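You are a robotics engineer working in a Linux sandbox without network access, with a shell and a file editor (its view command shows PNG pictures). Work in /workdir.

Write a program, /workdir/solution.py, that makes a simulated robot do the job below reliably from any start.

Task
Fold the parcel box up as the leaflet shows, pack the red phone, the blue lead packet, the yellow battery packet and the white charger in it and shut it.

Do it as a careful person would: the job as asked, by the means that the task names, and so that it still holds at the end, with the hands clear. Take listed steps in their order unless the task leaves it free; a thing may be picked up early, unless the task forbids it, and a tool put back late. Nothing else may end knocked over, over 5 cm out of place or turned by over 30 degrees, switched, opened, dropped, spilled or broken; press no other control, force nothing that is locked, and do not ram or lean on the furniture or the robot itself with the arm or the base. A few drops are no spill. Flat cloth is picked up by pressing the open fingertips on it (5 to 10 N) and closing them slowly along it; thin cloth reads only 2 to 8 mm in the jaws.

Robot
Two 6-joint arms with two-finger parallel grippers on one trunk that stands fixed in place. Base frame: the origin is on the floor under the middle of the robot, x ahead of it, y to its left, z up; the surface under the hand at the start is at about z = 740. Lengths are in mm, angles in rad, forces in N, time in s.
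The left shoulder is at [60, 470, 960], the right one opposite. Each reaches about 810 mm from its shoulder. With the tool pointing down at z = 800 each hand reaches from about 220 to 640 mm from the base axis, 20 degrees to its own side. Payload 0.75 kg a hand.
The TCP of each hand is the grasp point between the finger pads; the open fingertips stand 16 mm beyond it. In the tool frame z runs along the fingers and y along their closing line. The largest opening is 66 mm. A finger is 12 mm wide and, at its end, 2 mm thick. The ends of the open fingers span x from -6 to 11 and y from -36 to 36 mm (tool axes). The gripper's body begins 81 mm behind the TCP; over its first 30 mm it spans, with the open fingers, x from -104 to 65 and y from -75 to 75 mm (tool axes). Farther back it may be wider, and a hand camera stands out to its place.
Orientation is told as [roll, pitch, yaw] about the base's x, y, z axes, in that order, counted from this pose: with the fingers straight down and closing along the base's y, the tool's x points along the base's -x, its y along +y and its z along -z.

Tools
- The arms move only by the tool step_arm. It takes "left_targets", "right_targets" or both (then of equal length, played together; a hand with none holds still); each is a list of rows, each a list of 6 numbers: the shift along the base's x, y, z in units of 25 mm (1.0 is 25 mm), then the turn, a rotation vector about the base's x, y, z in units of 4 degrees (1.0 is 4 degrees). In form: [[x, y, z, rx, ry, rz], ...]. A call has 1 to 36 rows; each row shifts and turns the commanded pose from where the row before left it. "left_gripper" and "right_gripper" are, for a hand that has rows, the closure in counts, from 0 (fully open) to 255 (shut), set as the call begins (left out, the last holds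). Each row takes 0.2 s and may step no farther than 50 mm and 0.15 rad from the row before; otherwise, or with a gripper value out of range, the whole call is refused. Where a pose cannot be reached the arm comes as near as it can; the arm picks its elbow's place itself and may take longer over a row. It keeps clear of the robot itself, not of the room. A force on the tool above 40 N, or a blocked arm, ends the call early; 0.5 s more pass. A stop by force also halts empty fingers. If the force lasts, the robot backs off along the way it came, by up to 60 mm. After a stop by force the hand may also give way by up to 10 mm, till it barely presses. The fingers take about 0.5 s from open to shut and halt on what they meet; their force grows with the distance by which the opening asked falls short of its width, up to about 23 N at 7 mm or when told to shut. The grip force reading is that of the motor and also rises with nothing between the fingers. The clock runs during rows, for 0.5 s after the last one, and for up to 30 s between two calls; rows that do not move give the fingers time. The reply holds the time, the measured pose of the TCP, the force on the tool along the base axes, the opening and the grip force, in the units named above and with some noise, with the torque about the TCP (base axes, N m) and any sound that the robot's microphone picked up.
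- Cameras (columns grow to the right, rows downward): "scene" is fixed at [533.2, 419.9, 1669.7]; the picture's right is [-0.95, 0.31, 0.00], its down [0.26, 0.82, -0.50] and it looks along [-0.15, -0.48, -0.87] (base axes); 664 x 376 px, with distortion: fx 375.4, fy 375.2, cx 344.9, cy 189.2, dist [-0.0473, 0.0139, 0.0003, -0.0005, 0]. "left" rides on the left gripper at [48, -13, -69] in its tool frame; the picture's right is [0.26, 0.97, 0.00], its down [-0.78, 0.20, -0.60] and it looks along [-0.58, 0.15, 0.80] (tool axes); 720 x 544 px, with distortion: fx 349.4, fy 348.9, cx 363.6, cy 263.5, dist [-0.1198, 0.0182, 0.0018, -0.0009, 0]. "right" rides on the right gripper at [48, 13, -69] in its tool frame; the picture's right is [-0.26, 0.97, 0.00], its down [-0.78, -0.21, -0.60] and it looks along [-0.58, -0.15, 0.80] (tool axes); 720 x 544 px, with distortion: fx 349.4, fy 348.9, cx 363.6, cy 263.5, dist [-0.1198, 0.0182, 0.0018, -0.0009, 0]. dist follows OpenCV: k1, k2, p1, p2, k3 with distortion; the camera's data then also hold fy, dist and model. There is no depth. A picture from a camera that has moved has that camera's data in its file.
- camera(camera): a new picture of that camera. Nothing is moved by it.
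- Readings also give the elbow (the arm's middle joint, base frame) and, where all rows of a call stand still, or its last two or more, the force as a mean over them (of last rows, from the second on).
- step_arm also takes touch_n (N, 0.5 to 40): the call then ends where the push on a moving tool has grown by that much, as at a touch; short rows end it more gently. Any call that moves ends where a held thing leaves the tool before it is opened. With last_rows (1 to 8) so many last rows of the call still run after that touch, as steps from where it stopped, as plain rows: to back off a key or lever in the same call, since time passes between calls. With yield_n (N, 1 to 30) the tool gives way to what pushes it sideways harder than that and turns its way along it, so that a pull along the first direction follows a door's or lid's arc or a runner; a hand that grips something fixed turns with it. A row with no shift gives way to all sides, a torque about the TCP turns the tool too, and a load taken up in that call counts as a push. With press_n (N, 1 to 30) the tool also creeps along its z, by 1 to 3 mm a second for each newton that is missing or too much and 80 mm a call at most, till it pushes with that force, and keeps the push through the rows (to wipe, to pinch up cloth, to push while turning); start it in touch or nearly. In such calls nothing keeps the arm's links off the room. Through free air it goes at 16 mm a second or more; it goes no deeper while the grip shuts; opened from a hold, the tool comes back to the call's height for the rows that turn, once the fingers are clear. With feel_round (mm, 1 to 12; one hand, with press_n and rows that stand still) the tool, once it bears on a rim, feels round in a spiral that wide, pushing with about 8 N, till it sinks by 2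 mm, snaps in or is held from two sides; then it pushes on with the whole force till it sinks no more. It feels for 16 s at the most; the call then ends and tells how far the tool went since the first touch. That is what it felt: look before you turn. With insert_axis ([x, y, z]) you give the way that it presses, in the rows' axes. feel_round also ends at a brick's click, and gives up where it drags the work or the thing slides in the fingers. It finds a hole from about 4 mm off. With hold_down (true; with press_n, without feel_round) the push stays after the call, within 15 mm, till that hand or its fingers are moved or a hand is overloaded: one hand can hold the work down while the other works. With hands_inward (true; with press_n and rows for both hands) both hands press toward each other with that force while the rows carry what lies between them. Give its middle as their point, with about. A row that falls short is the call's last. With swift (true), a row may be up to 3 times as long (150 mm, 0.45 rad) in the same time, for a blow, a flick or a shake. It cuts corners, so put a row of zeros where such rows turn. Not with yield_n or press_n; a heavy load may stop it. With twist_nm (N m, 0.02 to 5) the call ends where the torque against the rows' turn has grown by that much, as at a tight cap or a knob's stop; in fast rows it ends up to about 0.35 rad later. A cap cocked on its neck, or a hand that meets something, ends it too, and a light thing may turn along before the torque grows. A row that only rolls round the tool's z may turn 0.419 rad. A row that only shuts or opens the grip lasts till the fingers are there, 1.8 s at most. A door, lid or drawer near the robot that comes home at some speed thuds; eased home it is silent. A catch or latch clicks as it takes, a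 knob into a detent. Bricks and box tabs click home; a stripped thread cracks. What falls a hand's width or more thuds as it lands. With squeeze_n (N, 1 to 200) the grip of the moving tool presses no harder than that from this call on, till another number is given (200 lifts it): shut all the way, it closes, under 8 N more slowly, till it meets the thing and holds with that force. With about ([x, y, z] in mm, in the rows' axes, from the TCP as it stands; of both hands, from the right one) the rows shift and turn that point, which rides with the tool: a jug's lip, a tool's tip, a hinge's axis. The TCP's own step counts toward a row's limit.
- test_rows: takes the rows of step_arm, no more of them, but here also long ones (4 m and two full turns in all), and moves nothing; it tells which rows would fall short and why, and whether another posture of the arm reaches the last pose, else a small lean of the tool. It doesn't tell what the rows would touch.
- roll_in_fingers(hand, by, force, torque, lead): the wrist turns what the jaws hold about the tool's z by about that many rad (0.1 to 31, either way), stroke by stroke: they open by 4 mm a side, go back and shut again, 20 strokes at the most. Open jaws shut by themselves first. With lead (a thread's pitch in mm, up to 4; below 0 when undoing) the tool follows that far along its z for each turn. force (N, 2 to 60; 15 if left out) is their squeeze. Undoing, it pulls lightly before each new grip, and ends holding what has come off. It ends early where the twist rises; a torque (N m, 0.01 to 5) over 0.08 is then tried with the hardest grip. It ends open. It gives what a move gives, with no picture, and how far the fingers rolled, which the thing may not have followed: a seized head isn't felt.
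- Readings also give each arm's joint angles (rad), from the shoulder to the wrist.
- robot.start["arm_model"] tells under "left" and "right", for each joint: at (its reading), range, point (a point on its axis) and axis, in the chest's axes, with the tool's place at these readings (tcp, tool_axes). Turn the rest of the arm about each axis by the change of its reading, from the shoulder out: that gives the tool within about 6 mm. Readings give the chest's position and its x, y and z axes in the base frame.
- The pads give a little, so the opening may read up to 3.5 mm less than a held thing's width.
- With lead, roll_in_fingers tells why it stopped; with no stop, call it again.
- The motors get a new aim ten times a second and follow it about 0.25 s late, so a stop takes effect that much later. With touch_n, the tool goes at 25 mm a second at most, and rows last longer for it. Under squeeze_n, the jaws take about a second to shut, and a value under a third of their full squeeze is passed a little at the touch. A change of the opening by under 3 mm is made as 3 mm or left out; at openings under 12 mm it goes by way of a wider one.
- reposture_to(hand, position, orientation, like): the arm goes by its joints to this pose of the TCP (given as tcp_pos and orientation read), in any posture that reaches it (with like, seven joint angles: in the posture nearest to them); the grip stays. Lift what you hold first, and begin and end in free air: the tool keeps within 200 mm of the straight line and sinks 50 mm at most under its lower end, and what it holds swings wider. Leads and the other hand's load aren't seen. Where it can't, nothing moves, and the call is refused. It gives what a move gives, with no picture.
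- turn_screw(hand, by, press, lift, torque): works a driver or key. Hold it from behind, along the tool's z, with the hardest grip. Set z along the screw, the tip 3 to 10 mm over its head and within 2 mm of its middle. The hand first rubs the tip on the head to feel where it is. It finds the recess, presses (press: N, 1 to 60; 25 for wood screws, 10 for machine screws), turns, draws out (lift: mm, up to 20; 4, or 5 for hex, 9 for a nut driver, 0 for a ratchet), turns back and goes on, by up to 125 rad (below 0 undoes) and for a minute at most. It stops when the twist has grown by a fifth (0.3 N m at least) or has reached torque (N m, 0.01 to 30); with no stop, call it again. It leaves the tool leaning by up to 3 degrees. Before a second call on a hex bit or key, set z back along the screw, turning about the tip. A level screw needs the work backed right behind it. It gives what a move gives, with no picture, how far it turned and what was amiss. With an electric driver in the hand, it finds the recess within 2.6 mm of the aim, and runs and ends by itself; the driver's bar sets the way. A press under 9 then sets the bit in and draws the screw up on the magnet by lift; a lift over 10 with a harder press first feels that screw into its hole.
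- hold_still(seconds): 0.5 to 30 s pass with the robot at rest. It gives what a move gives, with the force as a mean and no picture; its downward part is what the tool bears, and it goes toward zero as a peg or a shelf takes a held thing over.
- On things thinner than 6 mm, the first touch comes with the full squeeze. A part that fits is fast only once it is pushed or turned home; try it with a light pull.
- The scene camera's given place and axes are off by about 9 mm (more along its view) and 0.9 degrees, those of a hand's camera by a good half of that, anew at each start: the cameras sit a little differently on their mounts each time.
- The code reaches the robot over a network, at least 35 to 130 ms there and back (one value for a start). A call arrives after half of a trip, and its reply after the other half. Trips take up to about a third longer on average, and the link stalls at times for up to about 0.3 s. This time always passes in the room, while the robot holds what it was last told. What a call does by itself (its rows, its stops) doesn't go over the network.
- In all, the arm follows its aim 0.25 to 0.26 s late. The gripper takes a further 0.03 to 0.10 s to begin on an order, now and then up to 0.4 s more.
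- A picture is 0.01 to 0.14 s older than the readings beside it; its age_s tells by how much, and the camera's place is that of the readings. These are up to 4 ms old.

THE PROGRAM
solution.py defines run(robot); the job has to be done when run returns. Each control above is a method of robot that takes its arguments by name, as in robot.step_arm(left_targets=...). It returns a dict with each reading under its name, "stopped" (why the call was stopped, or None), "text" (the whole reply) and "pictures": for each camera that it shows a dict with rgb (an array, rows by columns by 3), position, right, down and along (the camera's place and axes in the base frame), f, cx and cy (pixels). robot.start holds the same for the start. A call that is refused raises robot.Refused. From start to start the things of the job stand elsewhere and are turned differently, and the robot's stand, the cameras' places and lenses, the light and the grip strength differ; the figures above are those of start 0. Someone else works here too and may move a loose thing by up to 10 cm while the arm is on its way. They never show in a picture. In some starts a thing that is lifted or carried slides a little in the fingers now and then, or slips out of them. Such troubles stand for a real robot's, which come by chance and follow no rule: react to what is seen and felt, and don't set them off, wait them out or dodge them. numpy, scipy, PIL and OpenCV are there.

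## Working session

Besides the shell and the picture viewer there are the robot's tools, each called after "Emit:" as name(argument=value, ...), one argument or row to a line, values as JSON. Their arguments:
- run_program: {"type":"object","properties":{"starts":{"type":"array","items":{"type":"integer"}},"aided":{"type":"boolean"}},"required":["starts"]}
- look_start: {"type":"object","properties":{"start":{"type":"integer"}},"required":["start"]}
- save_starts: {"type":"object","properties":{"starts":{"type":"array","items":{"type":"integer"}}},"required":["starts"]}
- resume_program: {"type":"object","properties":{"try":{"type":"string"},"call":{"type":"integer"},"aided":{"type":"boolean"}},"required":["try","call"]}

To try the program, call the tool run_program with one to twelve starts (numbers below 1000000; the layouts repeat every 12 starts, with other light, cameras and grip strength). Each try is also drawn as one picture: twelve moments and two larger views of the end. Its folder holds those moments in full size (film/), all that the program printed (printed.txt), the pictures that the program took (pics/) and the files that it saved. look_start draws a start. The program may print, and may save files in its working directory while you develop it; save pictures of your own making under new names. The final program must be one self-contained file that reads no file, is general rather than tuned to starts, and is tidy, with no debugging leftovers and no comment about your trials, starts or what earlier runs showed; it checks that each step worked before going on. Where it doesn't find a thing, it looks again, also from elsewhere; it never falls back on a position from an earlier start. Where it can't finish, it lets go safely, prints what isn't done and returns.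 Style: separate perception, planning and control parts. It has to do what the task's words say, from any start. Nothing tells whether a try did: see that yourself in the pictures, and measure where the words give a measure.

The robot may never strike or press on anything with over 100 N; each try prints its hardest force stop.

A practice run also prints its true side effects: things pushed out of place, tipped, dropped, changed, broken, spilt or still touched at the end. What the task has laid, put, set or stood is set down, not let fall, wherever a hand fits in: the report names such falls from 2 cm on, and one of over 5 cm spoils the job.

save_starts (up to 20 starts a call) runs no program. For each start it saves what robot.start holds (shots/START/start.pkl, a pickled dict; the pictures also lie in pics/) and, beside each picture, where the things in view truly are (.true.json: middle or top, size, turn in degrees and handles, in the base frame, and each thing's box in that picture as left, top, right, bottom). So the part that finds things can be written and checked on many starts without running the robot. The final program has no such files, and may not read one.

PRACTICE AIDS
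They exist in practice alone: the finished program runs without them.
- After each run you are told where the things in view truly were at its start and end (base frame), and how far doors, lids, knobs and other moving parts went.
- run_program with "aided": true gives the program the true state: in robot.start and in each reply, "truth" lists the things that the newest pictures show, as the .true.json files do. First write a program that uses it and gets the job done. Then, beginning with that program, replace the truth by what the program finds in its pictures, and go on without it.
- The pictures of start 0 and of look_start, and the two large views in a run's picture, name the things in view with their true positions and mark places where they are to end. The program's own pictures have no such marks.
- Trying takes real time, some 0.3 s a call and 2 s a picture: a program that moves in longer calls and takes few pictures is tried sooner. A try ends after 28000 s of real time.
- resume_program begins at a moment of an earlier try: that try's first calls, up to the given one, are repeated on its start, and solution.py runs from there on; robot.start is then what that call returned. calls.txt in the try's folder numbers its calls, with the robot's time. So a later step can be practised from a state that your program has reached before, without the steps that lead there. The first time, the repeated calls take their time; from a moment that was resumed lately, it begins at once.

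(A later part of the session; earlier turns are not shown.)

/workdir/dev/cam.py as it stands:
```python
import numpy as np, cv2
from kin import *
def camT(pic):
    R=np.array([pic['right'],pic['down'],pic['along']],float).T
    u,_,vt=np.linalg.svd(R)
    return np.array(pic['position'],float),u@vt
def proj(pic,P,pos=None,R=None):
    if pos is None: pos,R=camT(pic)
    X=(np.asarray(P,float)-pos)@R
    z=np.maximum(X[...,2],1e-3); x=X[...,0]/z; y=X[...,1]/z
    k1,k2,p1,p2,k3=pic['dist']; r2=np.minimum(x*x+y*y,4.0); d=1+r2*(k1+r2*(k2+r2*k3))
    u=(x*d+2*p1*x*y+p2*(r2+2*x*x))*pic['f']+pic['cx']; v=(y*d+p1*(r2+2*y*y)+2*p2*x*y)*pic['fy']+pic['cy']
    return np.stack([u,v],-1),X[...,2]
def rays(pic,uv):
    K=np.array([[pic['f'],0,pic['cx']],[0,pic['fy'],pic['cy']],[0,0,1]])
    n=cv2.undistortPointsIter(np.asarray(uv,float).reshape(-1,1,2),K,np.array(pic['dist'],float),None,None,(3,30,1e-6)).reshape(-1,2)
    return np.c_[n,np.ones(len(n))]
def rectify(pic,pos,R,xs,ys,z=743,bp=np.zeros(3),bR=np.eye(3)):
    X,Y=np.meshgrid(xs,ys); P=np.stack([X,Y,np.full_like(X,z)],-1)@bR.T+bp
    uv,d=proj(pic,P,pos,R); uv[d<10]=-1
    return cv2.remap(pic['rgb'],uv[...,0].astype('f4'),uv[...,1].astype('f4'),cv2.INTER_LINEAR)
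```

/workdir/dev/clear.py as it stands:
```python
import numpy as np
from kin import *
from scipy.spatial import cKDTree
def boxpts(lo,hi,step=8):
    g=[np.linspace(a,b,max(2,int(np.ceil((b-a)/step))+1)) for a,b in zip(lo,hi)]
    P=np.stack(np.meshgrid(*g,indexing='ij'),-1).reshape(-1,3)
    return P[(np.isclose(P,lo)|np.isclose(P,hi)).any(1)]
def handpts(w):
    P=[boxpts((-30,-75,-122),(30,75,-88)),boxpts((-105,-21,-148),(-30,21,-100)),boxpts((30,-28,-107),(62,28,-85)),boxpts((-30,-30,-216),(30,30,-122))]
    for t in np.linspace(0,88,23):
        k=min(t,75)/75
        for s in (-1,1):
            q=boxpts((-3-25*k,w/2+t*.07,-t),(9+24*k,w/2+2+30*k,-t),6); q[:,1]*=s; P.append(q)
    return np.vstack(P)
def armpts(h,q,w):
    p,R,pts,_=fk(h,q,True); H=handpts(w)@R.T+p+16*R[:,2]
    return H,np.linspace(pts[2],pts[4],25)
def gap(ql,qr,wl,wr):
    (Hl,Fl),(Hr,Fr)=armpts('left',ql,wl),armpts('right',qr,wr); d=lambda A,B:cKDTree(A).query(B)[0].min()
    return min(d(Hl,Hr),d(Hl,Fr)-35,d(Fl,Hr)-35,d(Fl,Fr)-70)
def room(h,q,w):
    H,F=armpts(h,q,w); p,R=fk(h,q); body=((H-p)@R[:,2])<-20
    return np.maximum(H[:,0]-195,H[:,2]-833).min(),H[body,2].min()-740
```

```bash
cd /workdir; wc -l dev/*.py solution.py; cat solution.py
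```

```text
   21 dev/cam.py
   23 dev/clear.py
  318 dev/ctl.py
   17 dev/dry.py
   58 dev/flatfit.py
   45 dev/kin.py
   12 dev/sheet.py
   21 solution.py
  515 total
import sys; sys.path.insert(0,'/workdir/dev')
from ctl import *
def run(robot):
    g=Rig(robot,('029_start7',150)); h='left'
    try:
        boxpose(g,'left'); rise(g,'right',15); hold(g,'right',(0,20),-90,33,w=12,F=25); P=FP(g)
        g.line(h,[P(58,75,0,0),P(58,36,0,0)],grip=0,free=True); g.line(h,[P(60,36,0,0)]*7,grip=255); g.say('pinch',h)
        def C(fw,ps,F=0):
            c,s=cs(fw); c2,s2=cs(fw+8); return P(55*c+6.6*c2+35*cs(ps)[0],55*s+6.6*s2+35*cs(ps)[1],ps-90,0,(-F*s,F*c))
        g.line(h,[C(5,90,4),C(15,90,7),C(30,90,5)],step=5); g.say('30',h)
        g.line(h,[C(45,90,4),C(60,90,3),C(75,88,3)]+[C(85,86,3)]*15,step=8); g.say('up',h)
        g.line(h,[C(60,90),C(50,90)],step=10); g.line(h,[P(15,85,0,0),P(15,85,0,0),P(15,120,-5,0)],grip=0,step=15,free=True); g.say('let go',h)
        g.line(h,[P(70,110,-18,33)],step=15)
        rise(g,'right',15); hold(g,'right',(0,76),-90,33,w=12,F=22); sync(g); P=FP(g)
        g.line(h,[P(62,50,-28,33),P(62,30,-28,33)],step=15,free=True)
        g.line(h,[P(45,30,-28,33,(-3,0)),P(33,38,-28,33,(-3,0)),P(20,40,-25,33,(-3,0)),P(1,36,-20,33,(-4,0))],step=8); g.say('wall',h); g.look('right')
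        for w,z,ro in ((46,36,-18),(42,30,-14),(36,25,-8),(28,22,-3),(20,20,0),(13,20,0)):
            g.line(h,[P(1.3,z,ro,w/2,(-4,0))]*3,grip=count(w)); g.say(f'w{w}',h)
        g.line(h,[P(1.3,20,0,5,(-2,0))]*8,grip=255); g.say('shut',h)
        g.line(h,[P(-3.3,20,0,0)]*3,grip=0); g.line(h,[P(-3.3,85,0,0)],step=15,free=True); g.say('rest',h); g.look(h)
    finally: g.save()
```

```bash
cd /workdir; cat dev/ctl.py
```

```text
import numpy as np, pickle, os
from kin import *
from cam import *
import clear
np.set_printoptions(precision=1,suppress=True,linewidth=200)
TIP=16.
def grav(h,q):
    p,R,pts,axs=fk(h,q,True)
    m=[(1,(pts[1]+pts[2])/2,.8),(2,(pts[2]+pts[3])/2,.35),(3,(pts[3]+pts[4])/2,.4),(4,(pts[4]+pts[5])/2,.15),(5,p+R@[-10,0,-105],.65)]
    return np.array([sum(axs[j]@np.cross(c-pts[j],[0,0,-9.81e-3*w]) for k,c,w in m if k>=j) for j in range(6)])
BG=np.array([0,3.3,1.45,12,13,0])*1e-3
CJ=1/np.array([130,250,400,80,80,10.])
class Arm:
    bias=np.zeros(3)
    def __init__(s,h,r):
        s.h=h; s.off=np.zeros(6); s.mnt=np.zeros(6)
        s.read(r); s.qd=s.q.copy(); s.qe=s.q.copy(); s.F=np.zeros(6); s.dirn=np.zeros(6)
        s.x=np.r_[np.zeros(6),np.array([3.3,21,10,4.3,4.5,5.4])*1e-3]
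        s.P=np.diag(np.r_[[5.]*3,[.015]*3,np.array([1,4,3,1.5,2,1.5])*1e-3]**2)
        s.cmd=fk(h,s.q-BG*grav(h,s.q))
    def read(s,r):
        p,R=pose(r,s.h); q0=qread(r,s.h); q=ik(s.h,p,R,q0)
        s.q=q0 if q is None or np.abs(q-q0).max()>.01 else q
        s.width=r[s.h+'_gripper_width']; s.force=np.array(r[s.h+'_ft_force'])
    def tip(s,q=None):
        p,R=fk(s.h,(s.q if q is None else q)+s.off); return p+TIP*R[:,2]+s.bias,R
    def goal(s): return s.tip(s.qd)
    def solve(s,p,R,near=None):
        q=ik(s.h,np.asarray(p,float)-s.bias-TIP*R[:,2],R,(s.qd if near is None else near)+s.off)
        return None if q is None else q-s.off
    def rows(s,qs):
        out=[]
        for q in qs:
            s.qd=q[:6]; s.F=q[6:]; q=s.qd+CJ*(jac(s.h,s.qd).T@s.F)*1e-3
            s.dirn=np.clip(s.dirn+(q-s.qe)/0.003,-1,1); s.qe=q
            p,R=fk(s.h,q-BG*grav(s.h,q)+s.x[6:]*s.dirn)
            p=p-s.x[:3]; R=R@rm(-s.x[3:6])
            d=p-s.cmd[0]; w=rv(R@s.cmd[1].T); k=max(np.linalg.norm(d)/49,np.linalg.norm(w)/.147,1); d/=k; w/=k
            s.cmd=(s.cmd[0]+d,rm(w)@s.cmd[1])
            out.append([float(v) for v in np.r_[d/25,np.degrees(w)/4]])
        return out
    def resync(s):
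        s.cmd=fk(s.h,s.q-BG*grav(s.h,s.q)); s.qd=s.q.copy(); s.qe=s.q.copy(); s.F=np.zeros(6); s.x[:6]=0; s.P[:6]=0; s.P[:,:6]=0; s.P[:6,:6]=np.diag(np.r_[[5.]*3,[.015]*3]**2)
    def learn(s):
        pc,Rc=s.cmd[0]+s.x[:3],s.cmd[1]@rm(s.x[3:6]); qc=ik(s.h,pc,Rc,s.q)
        if qc is None: return
        e=s.q-(qc+BG*grav(s.h,s.q)-s.x[6:]*s.dirn)
        Ji=np.linalg.inv(jac(s.h,qc)); H=np.c_[Ji[:,:3],Ji[:,3:]@Rc,-np.diag(s.dirn)]
        N=np.diag((np.array([1.3,3,4,3,3.5,3.5])*1e-3)**2+(s.x[6:]*(1-np.abs(s.dirn)))**2)
        K=s.P@H.T@np.linalg.inv(H@s.P@H.T+N); s.x=s.x+K@e; s.P=s.P-K@H@s.P
def lerp(a,b,n):
    w=rv(b[1]@a[1].T)
    return [(a[0]+(np.asarray(b[0])-a[0])*i/n,rm(w*i/n)@a[1]) for i in range(1,n+1)]
class Rig:
    def __init__(s,robot,resume=None):
        s.robot=robot; s.n=0; s.snap={}; s.pics=[]; s.st={}
        s.arm={h:Arm(h,robot.start) for h in('left','right')}
        s.r=robot.start
        if resume:
            s.snap={k:v for k,v in pickle.load(open(f'/workdir/runs/{resume[0]}/snap.pkl','rb')).items() if k<=resume[1]}
            s.n=resume[1]; s.arm,s.st=pickle.loads(s.snap[s.n])
            for a in s.arm.values(): a.F=np.r_[a.F,0,0,0][:6]
    def done(s):
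        s.n+=1; s.snap[s.n]=pickle.dumps((s.arm,s.st))
    def save(s):
        pickle.dump(s.snap,open('snap.pkl','wb')); pickle.dump(s.pics,open('pics.pkl','wb'))
    def play(s,qs,grip={},free=(),**kw):
        n=max(len(v) for v in qs.values())
        qs={h:list(v)+[v[-1]]*(n-len(v)) for h,v in qs.items()}
        Q={h:[q[:6]+a.off for q in qs[h]] if h in qs else [a.qd+a.off]*n for h,a in s.arm.items()}; ws={h:max(a.width,66*(1-grip[h]/255) if h in grip else 0) for h,a in s.arm.items()}
        ks=sorted({*range(0,n,3),n-1}); gp=min(clear.gap(Q['left'][k],Q['right'][k],ws['left'],ws['right']) for k in ks); rm_=np.min([clear.room(h,Q[h][k],ws[h]) for h in qs for k in ks],0)
        if gp<12 or rm_[0]<8 or rm_[1]<0: print(f'  !{s.n+1} gap {gp:.0f} deck {rm_[0]:.0f} table {rm_[1]:.0f}')
        for i in range(0,n,36):
            a={h+'_targets':s.arm[h].rows(v[i:i+36]) for h,v in qs.items()}
            a.update({h+'_gripper':int(g) for h,g in grip.items()})
            s.r=r=s.robot.step_arm(**a,**kw)
            for h in s.arm: s.arm[h].read(r)
            if r['stopped'] and 'measured one' in r['stopped']:
                for h in s.arm: s.arm[h].resync(); print('   resync',h,s.arm[h].force)
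            if i+36>=n and not r['stopped']:
                for h in free: s.arm[h].learn()
            s.done()
            extra=[l for l in r['text'].split('\n') if not l.startswith(('left','right','chest','time','truth','stop'))]
            if r['stopped'] or extra: print('  #%d'%s.n,r['stopped'],extra)
            if r['stopped']: break
        return r
    def qpath(s,h,poses,step=8,turn=4):
        a=s.arm[h]; cur=a.goal(); q=a.qd; F0=a.F; out=[]
        for b in poses:
            F=np.zeros(6) if len(b)<3 else np.r_[b[2],0,0,0][:6]; b=(np.asarray(b[0],float),b[1])
            n=int(np.ceil(max(np.linalg.norm((F-F0)[:3])/5,np.linalg.norm(b[0]-cur[0])/step,np.degrees(np.linalg.norm(rv(b[1]@cur[1].T)))/turn,1e-3)))
            for i,(p,R) in enumerate(lerp(cur,b,n)):
                q=a.solve(p,R,q)
                if not ok(q,.02): raise RuntimeError(f'unreachable {h} {p} {q}')
                out.append(np.r_[q,F0+(F-F0)*(i+1)/n])
            cur=b; F0=F
        return out
    def line(s,h,poses,step=8,turn=4,grip=None,free=False,**kw):
        return s.play({h:s.qpath(h,poses,step,turn)},{} if grip is None else {h:grip},[h] if free else [],**kw)
    def jpath(s,h,p,R):
        a=s.arm[h]; q=a.solve(p,R)
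        if not ok(q,.02): raise RuntimeError(f'unreachable {h} {p} {q}')
        p0,Ra=a.goal()
        n=int(max(np.abs(q-a.qd).max()/.1,np.linalg.norm(p-p0)/28,np.linalg.norm(rv(R@Ra.T))/.095))+1
        return [np.r_[a.qd+(q-a.qd)*i/n,np.zeros(6)] for i in range(1,n+1)]
    def go(s,h,p,R,grip=None):
        return s.play({h:s.jpath(h,np.array(p,float),R)},{} if grip is None else {h:grip},[h])
    def look(s,c,tag=''):
        r=s.robot.camera(camera=c); s.done(); pic=r['pictures'][c]
        s.truth={t['name'].replace('parcel box ',''):t for t in r.get('truth',[])}
        s.pics.append(dict(c=c,pic=pic,tag=f'{s.n} {tag}',q={h:a.q.copy() for h,a in s.arm.items()},tip={h:a.tip() for h,a in s.arm.items()},width={h:a.width for h,a in s.arm.items()},truth=s.truth))
        return pic
    def say(s,tag,h,truth=True):
        a=s.arm[h]; p,R=a.tip(); g=a.goal()
        t={x['name'].replace('parcel box ',''):x for x in s.r.get('truth',[])}
        b=t.get('parcel box',{})
        print(f'#{s.n}',tag,h[0],p,'err',p-g[0],'F',a.force,'w',a.width,'g',s.r[h+'_grasp_force'],*((b.get('centre'),b.get('yaw'),b.get('tilt'),' '.join(f"{''.join(w[0] for w in k.split()) if ' ' in k else k}={v['now']:.0f}" for k,v in sorted(t.items()) if abs(v.get('now',0))>1.5)) if truth else ()))
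def tool(az,tilt,spin=0):
    """fingers lean by tilt from straight down toward azimuth az; spin 0: camera on the trailing (lower) side, closing line level"""
    return Rz(az)@Ry(-tilt)@Rz(spin)@R0
def cal7(g):
    g.arm['right'].off=np.array([-7.3,-.7,-4.3,68.5,-27.2,-70.8])*1e-3; g.arm['right'].mnt=np.array([3,.1,-6.9,-.0066,-.0021,-.0064])
    g.arm['left'].off=np.array([18.7,4.7,-.2,-70.3,12.6,-15.2])*1e-3; g.arm['left'].mnt=np.array([-4,6,6.3,.0019,-.0018,-.004])
CAMP={'right':np.array([47.9,12.9,-69.6]),'left':np.array([47.2,-12.8,-69.8])}
def truecam(e,mnt,off):
    h=e['c']; p,R=fk(h,e['q'][h]); cp,cR=camT(e['pic']); mp=R.T@(cp-p); mR=R.T@cR
    p,R=fk(h,e['q'][h]+off)
    return p+R@(mp+mnt[:3]),R@rm(mnt[3:])@mR
def at(p,R,pt=(0,0,0),F=(0,0,0)): return (np.asarray(p,float)-R@np.asarray(pt,float),R,np.r_[F,np.cross(R@(np.asarray(pt,float)+[0,0,TIP]),F)])
def boxpose(g,c='scene'):
    g.look(c); b=g.truth['parcel box']; g.st['bp']=np.array(b['centre'][:2]+[740.]); g.st['yaw']=b['yaw']
def B(g,x,y,z): return g.st['bp']+Rz(g.st['yaw'])@np.array([x,y,z],float)
def T(g,az,tilt,spin=0): return tool(az+g.st['yaw'],tilt,spin)

def low(R,w=66):
    """lowest fingertip corner (tool frame)"""
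    c=np.array([[x,y*(w/2+e),0] for x in (-3,9) for y in (-1,1) for e in (0,2)]); z=c@R[2]
    return c[z<z.min()+.3].mean(0)
def V(g,x,y,z): return Rz(g.st['yaw'])@np.array([x,y,z],float)
def press(g,h,p,R,F=12,w=66,grip=0):
    pt=low(R,w); pt[1]*=abs(R[2,1])>.02
    g.go(h,*at(p+[0,0,70],R,pt)[:2],grip=grip)
    g.line(h,[at(p+[0,0,8],R,pt)],step=12,free=True)
    g.line(h,[at(p,R,pt),at(p,R,pt,(0,0,-F))],step=4)
def rise(g,h,dz=70,**k):
    p,R=g.arm[h].goal(); g.line(h,[(p,R),(p+[0,0,dz],R)],step=15,free=True,**k)
def drag(g,h,C,yaw,F=12):
    p,R=g.arm[h].goal(); M=Rz(yaw-g.st['yaw']); C=np.array([*C,740.]); n=8; w=rv(M); ps=[]
    for i in range(1,n+1):
        Mi=rm(w*i/n); ps.append([g.st['bp']+(C-g.st['bp'])*i/n+Mi@(p-g.st['bp']),Mi@R])
    d=ps[-1][0]-p; d=d/max(np.linalg.norm(d),15)*.35*F
    g.line(h,[(a,b,d+[0,0,-F]) for a,b in ps]+[(*ps[-1],(0,0,-F))])
    g.st['bp']=C; g.st['yaw']=yaw
def setF(g,h,F):
    p,R=g.arm[h].goal(); return g.qpath(h,[(p,R,F)])

def sync(g):
    t={x['name'].replace('parcel box ',''):x for x in g.r.get('truth',[])}
    if 'parcel box' in t: b=t['parcel box']; g.st['bp']=np.array(b['centre'][:2]+[740.]); g.st['yaw']=b['yaw']
    else: print('no truth')
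def W(g,p,R,pt=(0,0,0),F=(0,0,0)):
    M=Rz(g.st['yaw']); return at(g.st['bp']+M@np.asarray(p,float),M@R,pt,M@np.asarray(F,float))
def count(w): return int(np.clip(255*(1-w/66),0,255))
def hand(az,roll,flip,lean=0):
    """closing line toward azimuth az; roll>0 moves the wrist against az; flip=+1: camera looks to the left of az"""
    return Rz(az)@Ry(-roll)@tool(90*flip,lean)
def fold(g,h,H,az,L,flip,rounds,tag='',z=2.6):
    n=Rz(az)@np.array([1.,0,0]); H=np.array([*H,z])
    def PB(ro,w,F,d,dz=0):
        R=hand(az,ro,flip); return W(g,H-n*(d+1)+[0,0,dz],R,(3,-np.sign(R[:,1]@n)*(w/2+1),0),(0,0,-F))
    a=g.arm[h]
    for i,(d,sq,ro,wend,hold) in enumerate(rounds):
        if i==0:
            g.go(h,*PB(-2,66,0,d,70)[:2],grip=0); g.line(h,[PB(-2,66,0,d,8)],free=True,step=12)
            g.line(h,[PB(-2,66,0,d),PB(-2,66,20,d)],step=3)
            w=L+d; g.line(h,[PB(-2,w,22,d)]*4,grip=count(w-11),squeeze_n=sq); g.say(tag+' shut',h); print('d',a.width+1.7-L)
            w=a.width+1; g.line(h,[PB(ro,w,22,d)],turn=4)
        else:
            sync(g)
            g.line(h,[PB(0,66,0,d,2),PB(0,66,0,d),PB(0,66,18,d)],step=4); g.say(tag+' down',h)
            g.line(h,[PB(r,w,18,d) for r,w in zip(np.linspace(0,ro,13)[[0,0,0,1,2,3,4,5,6,7,8,9,10,11,12]],np.interp(range(15),[0,3,8,14],[66,60,(54+wend)/2+3,wend]))]+[PB(ro,wend,18,d)]*int(hold*5),grip=count(wend-12),squeeze_n=sq)
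            w=a.width
        g.say(tag+' top',h)
        if i and 0: g.look(h)
        g.line(h,[PB(ro*.8,min(w+25,66),0,d,1),PB(ro*.6,66,0,d,2),PB(0,66,0,d,4)],grip=0,turn=7,step=20); g.say(tag+' rel',h)
    g.line(h,[PB(0,66,0,d,80)],step=15,free=True)

def hold(g,h,xy,az,lean=33,F=22,w=66,z=2.6):
    R=tool(az,lean); pt=(9 if lean>3 else 3,0,0); P=lambda dz,F=0:W(g,[*xy,z+dz],R,pt,(0,0,-F))
    g.go(h,*P(75)[:2],grip=count(w)); g.line(h,[P(8)],step=12,free=True); g.line(h,[P(0),P(0,F)],step=4)
def lift(g,h,H,az,L,flip,tag='',z=2.6,ro=27,sq=16,wait=3,d=None):
    n=Rz(az)@np.array([1.,0,0]); H=np.array([*H,z]); a=g.arm[h]
    if d is None: d=min((66-L)/2,7)
    def PB(ro,w,F,dz=0):
        R=hand(az,ro,flip); return W(g,H-n*(d+1)+[0,0,dz],R,(3,-np.sign(R[:,1]@n)*(w/2+1),0),(0,0,-F))
    g.go(h,*PB(-2,66,0,75)[:2],grip=0); g.line(h,[PB(-2,66,0,8)],free=True,step=12)
    g.line(h,[PB(-2,66,0),PB(-2,66,20)],step=3); g.say(tag+' land',h)
    w=L+d; g.line(h,[PB(-2,w,22)]*4,grip=count(w-11),squeeze_n=sq); g.say(tag+' shut',h); print('d %.1f'%(a.width+1.7-L))
    w=a.width+1; g.line(h,[PB(ro,w,22)]*int(1+wait*5),turn=4); g.say(tag+' top',h)
    g.line(h,[PB(ro*.7,w,8),PB(ro*.4,w,4)],turn=5)
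    g.line(h,[PB(ro*.2,66,0,3),PB(0,66,0,8)],grip=0,turn=5); g.say(tag+' rel',h)
def sweep(g,h,H,az,L,flip,th0,th1,wait,tag='',lean=0,r=40,F=0,first=True):
    n=Rz(az)@np.array([1.,0,0]); H=np.array([*H,1.3]); R=hand(az,-2,flip,lean); pt=(9 if lean>3 else -3 if lean<-3 else 3,np.sign(R[:,1]@n)*33,0)
    P=lambda u,z,F=(0,0,0):W(g,H+n*u+[0,0,z],R,pt,F); c=lambda t:np.cos(np.radians(t)); s=lambda t:np.sin(np.radians(t))
    ps=[]
    for t in np.r_[np.arange(th0,th1,10),th1]:
        if t<=90: k=L-7; ps.append(P(k*c(t),max(k*s(t)-(k-r)*1.5,1)))
        else: ps.append(P(r*c(t)+1.3*s(t),r*s(t)-1.3*c(t)))
    g.line(h,[P(L*c(th0)+9,max(L*s(th0)-12,1)+8),P(L*c(th0)+9,max(L*s(th0)-12,1))],grip=0)
    g.line(h,ps,step=10); g.say(tag+' over',h)
    if F: g.line(h,[P(r*c(th1),r*s(th1)+1.3,(0,0,-F))]); g.say(tag+' press',h)
    p=g.arm[h].goal()
    g.line(h,[(*p,g.arm[h].F)]*int(wait*5+1))
    g.line(h,[P(r*c(t)+3*s(t),r*s(t)-3*c(t)) for t in np.arange(th1-20,85,-20)]+[P(18,r),P(25,L+20)],step=14,free=True); g.say(tag+' rest',h)
def park(g,h):
    s=1 if h=='left' else -1; p,R=g.arm[h].goal()
    if p[2]<850: g.line(h,[(np.r_[p[:2],850],R)],step=25)
    g.go(h,[400,200 if s>0 else -400,900],tool(-90*s,10))
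def ear(g,h,sx,sy,e0=-18,e1=115,wait=4,lean=30,r=42,z=9):
    R=tool(-90*sy,lean); pt=(-3,np.sign(R[0,1]*sx)*33,0)
    def P(e,o=1.3,z=z):
        c,s=np.cos(np.radians(e)),np.sin(np.radians(e))
        return W(g,[sx*(101.5-r*s+o*c),sy*(78.3+r*c+o*s),z+6],R,pt)
    g.go(h,*P(e0,14,80)[:2],grip=0); g.line(h,[P(e0,14)],step=12,free=True)
    g.line(h,[P(e) for e in np.linspace(e0,e1,10)]+[P(e1)]*int(wait*5),step=10); g.say(f'ear{sx}{sy} in',h)
    g.line(h,[P(90),P(50,6),P(50,10,80)],step=15,free=True); g.say(f'ear{sx}{sy} rest',h)
cs=lambda t:(np.cos(np.radians(t)),np.sin(np.radians(t)))
def strip(g,h,flip=-1,x=0,y0=-81.7,az=-90,L=114.5,top=88,wait=4,push=14):
    n=Rz(az)@np.array([1.,0,0]); H=np.array([x,y0,1.3]); R=hand(az,-10,flip); pt=(3,np.sign(R[:,1]@n)*33,0)
    P=lambda u,z,Fu=0,Fz=0:W(g,H+n*u+[0,0,z],hand(az,np.interp(u,[20,90],[-22,-10]),flip),pt,n*Fu+[0,0,Fz])
    g.go(h,*P(L+9,75)[:2],grip=0); g.line(h,[P(L+9,7)],step=12,free=True)
    g.line(h,[P(L+9,-1.3),P(L+9,-1.3,0,-6),P(L,-1.3,-push,-6)],step=3); g.say('push',h)
    ps=[]
    for t in (2,5,10,15,20):
        c,s=cs(t); f=np.interp(t,[2,20],[push*.8,7]); ps.append(P(L*c,L*s-1.3,-f*c,3-f*s))
    g.line(h,ps,step=5); g.say('20',h); ps=[]
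    for t in np.r_[30:top:10,top]:
        c,s=cs(t); ps.append(P(L*c,L*s-np.interp(t,[20,60],[2,18]),np.interp(t,[20,60,80],[-6,-2,0])))
    g.line(h,ps+[ps[-1]]*int(wait*5),step=10); g.say('top',h)
    g.line(h,[P(50,L*.8),P(L*.85,L*.7),P(L*.85,L+5)],step=15,free=True); g.say('rest',h)
def roll(g,h,flip=-1,lean=22,x=0):
    az=-90; n=Rz(az)@np.array([1.,0,0]); H=np.array([x,-81.7,1.3])
    def P(u,z,ro,y,F=0):
        R=hand(az,ro,flip,lean); return W(g,H+n*u+[0,0,z],R,(6,np.sign(R[:,1]@n)*y,0),n*F)
    g.line(h,[P(100,118,-18,-35),P(100,62,-18,-35)],step=15,free=True,grip=0)
    g.line(h,[P(95*cs(t)[0],95*cs(t)[1],-18,-35) for t in (45,60,75,90)],step=10); g.say('wall',h)
    for fs in ((15,30,45),(60,75,90),(100,)):
        g.line(h,[P(-40*cs(f)[1],55+40*cs(f)[0],-18,-34,0) for f in fs],step=8); g.say(f'f{fs[-1]}',h)
    g.look('right')
    for w,z,ro in ((42,34,-18),(34,27,-10),(24,23,-5),(14,21,0)):
        g.line(h,[P(0,z,ro,w/2)]*3,grip=count(w),squeeze_n=200); g.say(f'w{w}',h)
        if w==42: rise(g,'right',70); g.line('right',[W(g,[0,110,90],tool(-90,25))],step=20)
    g.line(h,[P(-1,20,0,5)]*8,grip=255); g.say('shut',h); g.look('right')
    g.line(h,[P(-3.3,20,0,0)]*3,grip=count(30)); g.line(h,[P(-3.3,85,0,0)],step=15,free=True); g.say('rest',h)

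def inbox(g,h,pt):
    p,R=g.arm[h].tip(); return Rz(-g.st['yaw'])@(p+R@np.array(pt,float)-g.st['bp'])
def sweep(g,h,H,az,L,flip,th0,th1,wait,tag='',lean=0,r=42):
    n=Rz(az)@np.array([1.,0,0]); H=np.array([*H,1.3]); R=hand(az,-2,flip,lean); pt=(9 if lean>3 else -3 if lean<-3 else 3,np.sign(R[:,1]@n)*33,0)
    P=lambda u,z,F=(0,0,0):W(g,H+n*u+[0,0,z],R,pt,F); c=lambda t:np.cos(np.radians(t)); s=lambda t:np.sin(np.radians(t))
    ps=[]
    for t in np.r_[np.arange(th0,th1,10),th1]:
        if t<=90: k=L-7; ps.append(P(k*c(t),max(k*s(t)-(k-r)*1.5,1)))
        else: ps.append(P(r*c(t)+1.3*s(t),r*s(t)-1.3*c(t)))
    g.line(h,[P(L*c(th0)+9,max(L*s(th0)-12,1)+8),P(L*c(th0)+9,max(L*s(th0)-12,1))],grip=0)
    g.line(h,ps,step=10); F=np.zeros(2); t=th1; T=np.array([r*c(t)+1.3*s(t),r*s(t)-1.3*c(t)]); held=0
    for i in range(14):
        b=inbox(g,h,pt)-H; m=np.array([b@n,b[2]]); th=np.degrees(np.arctan2(m[1],m[0])+np.arcsin(1.3/np.linalg.norm(m)))%360
        g.say(f'{tag} th {th:.0f} r {np.linalg.norm(m):.0f} F {F}',h)
        if abs(th-th1)>2: F+=.6*(T-m); F*=min(1,22/np.linalg.norm(F))
        else: held+=1
        if held>=wait/1.5: break
        g.line(h,[P(*T,n*F[0]+[0,0,F[1]])]*5)
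    g.line(h,[P(*T)]+[P(r*c(t)+3*s(t),r*s(t)-3*c(t)) for t in np.arange(th1-20,105,-20)]+[P(-8,r),P(-8,L+8),P(15,L+25)],step=14,free=True); g.say(tag+' rest',h)
def ear(g,h,sx,sy,e0=-28,lean=30,r=42,z=15,wend=20,wait=6):
    R=tool(-90*sy,lean); sg=np.sign(R[0,1]*sx)
    Q=lambda u,v,y,z=z:W(g,[sx*(101.5-u),sy*(78.3-v),z],R,(-3,sg*y,0))
    def P(e,o=1.3,z=z):
        c,s=cs(e); return Q(r*s-o*c,-r*c-o*s,33,z)
    g.go(h,*P(e0,12,85)[:2],grip=0); g.line(h,[P(e0,12)],step=12,free=True)
    g.line(h,[P(e) for e in np.linspace(e0,108,9)]+[P(108)]*6,step=10); g.say(f'ear{sx}{sy} in',h)
    g.line(h,[Q(40,-66,33),Q(30,-66,-33),Q(30,0,-33),Q(30,30,-33)],step=12); g.say('pass2',h)
    g.line(h,[Q(wend/2-1.3,38,0)]*int(wait*5),grip=count(wend)); g.say('pinch',h)
    g.line(h,[Q(20,45,0),Q(-8,45,33,45),Q(4,45,33,45),Q(4,45,33,45),Q(-4,45,33,50),Q(-4,45,33,85)],grip=0,step=12,free=True); g.say('rest',h)

def front(g,h,flip=-1,x=0,skip=0):
    az=-90; n=Rz(az)@np.array([1.,0,0]); H=np.array([x,-81.7,1.3])
    if not skip: lift(g,h,(x,-136.7),az,59.5,flip,'inner',d=1,ro=25); sync(g)
    def P(u,z,ro,y,F=(0,0)):
        R=hand(az,ro,flip); return W(g,H+n*u+[0,0,z],R,(3,np.sign(R[:,1]@n)*y,0),n*F[0]+[0,0,F[1]])
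    L=56; r=38; k=L-7
    g.line(h,[P(58+L+8,9,-2,33),P(58+L+8,1,-2,33)],grip=0)
    g.line(h,[P(58+L*cs(t)[0],L*cs(t)[1]-d,-2,33,(-F,0)) for t,d,F in ((10,8.7,5),(20,8.7,5),(35,9,4),(50,10,3))],step=6); g.say('sweep50',h)
    g.line(h,[P(58+L*cs(t)[0],L*cs(t)[1]-d,-2,33,(-F,0)) for t,d,F in ((65,15,2),(80,20,1),(90,22,0))],step=8); g.say('sweep',h)
    g.line(h,[P(58,33,0,0)]*7,grip=255,squeeze_n=200); g.say('pinch',h)
    def C(fw,ps,F=0): return P(57*cs(fw)[0]+33*cs(ps)[0],57*cs(fw)[1]+33*cs(ps)[1],ps-90,0,(-F*cs(fw)[1],F*cs(fw)[0]))
    g.line(h,[C(5,90,4),C(15,90,6),C(30,90,4)],step=5); g.say('30',h)
    g.line(h,[C(45,90,3),C(60,90,2),C(75,86,2)]+[C(90,84,2)]*20,step=8); g.say('up',h)
    g.line(h,[C(70,90),P(30,80,0,0)],step=10); g.line(h,[P(30,80,0,0),P(30,80,0,0),P(30,120,-5,0)],grip=0,step=15,free=True); g.say('let go',h)
def roll(g,h,flip=-1,lean=0,x=0):
    az=-90; n=Rz(az)@np.array([1.,0,0]); H=np.array([x,-81.7,1.3])
    def P(u,z,ro,y,F=0):
        R=hand(az,ro,flip,lean); return W(g,H+n*u+[0,0,z],R,(6,np.sign(R[:,1]@n)*y,0),n*F)
    C=lambda fw,ps,r=40:P(56*cs(fw)[0]+r*cs(ps)[0],56*cs(fw)[1]+r*cs(ps)[1],-18,-35)
    g.line(h,[P(65,135,-18,-35),P(65,82,-18,-35)],step=15,free=True,grip=0)
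    for cfg in (((52,90),(70,110)),((85,140),(88,165)),((88,190),)):
        g.line(h,[C(*c) for c in cfg],step=8); g.say(f'{cfg[-1]}',h)
    g.look('right'); p,R=g.arm['right'].goal(); g.line('right',[(p,R),W(g,[0,30,20],tool(-90,33)),W(g,[0,110,90],tool(-90,25))],step=20); g.say('alone',h)
    for w,z,ro in ((42,34,-18),(34,27,-10),(24,23,-5),(14,21,0)):
        g.line(h,[P(0,z,ro,w/2)]*3,grip=count(w),squeeze_n=200); g.say(f'w{w}',h)
    g.line(h,[P(-1,20,0,5)]*8,grip=255); g.say('shut',h); g.look('right')
    g.line(h,[P(-3.3,20,0,0)]*3,grip=count(30)); g.line(h,[P(-3.3,85,0,0)],step=15,free=True); g.say('rest',h)

def FP(g,x=0,flip=-1,lean=0):
    az=-90; n=Rz(az)@np.array([1.,0,0]); H=np.array([x,-81.7,1.3])
    def P(u,z,ro,y,F=(0,0)):
        R=hand(az,ro,flip,lean); return W(g,H+n*u+[0,0,z],R,(3,np.sign(R[:,1]@n)*y,0),n*F[0]+[0,0,F[1]])
    return P
```

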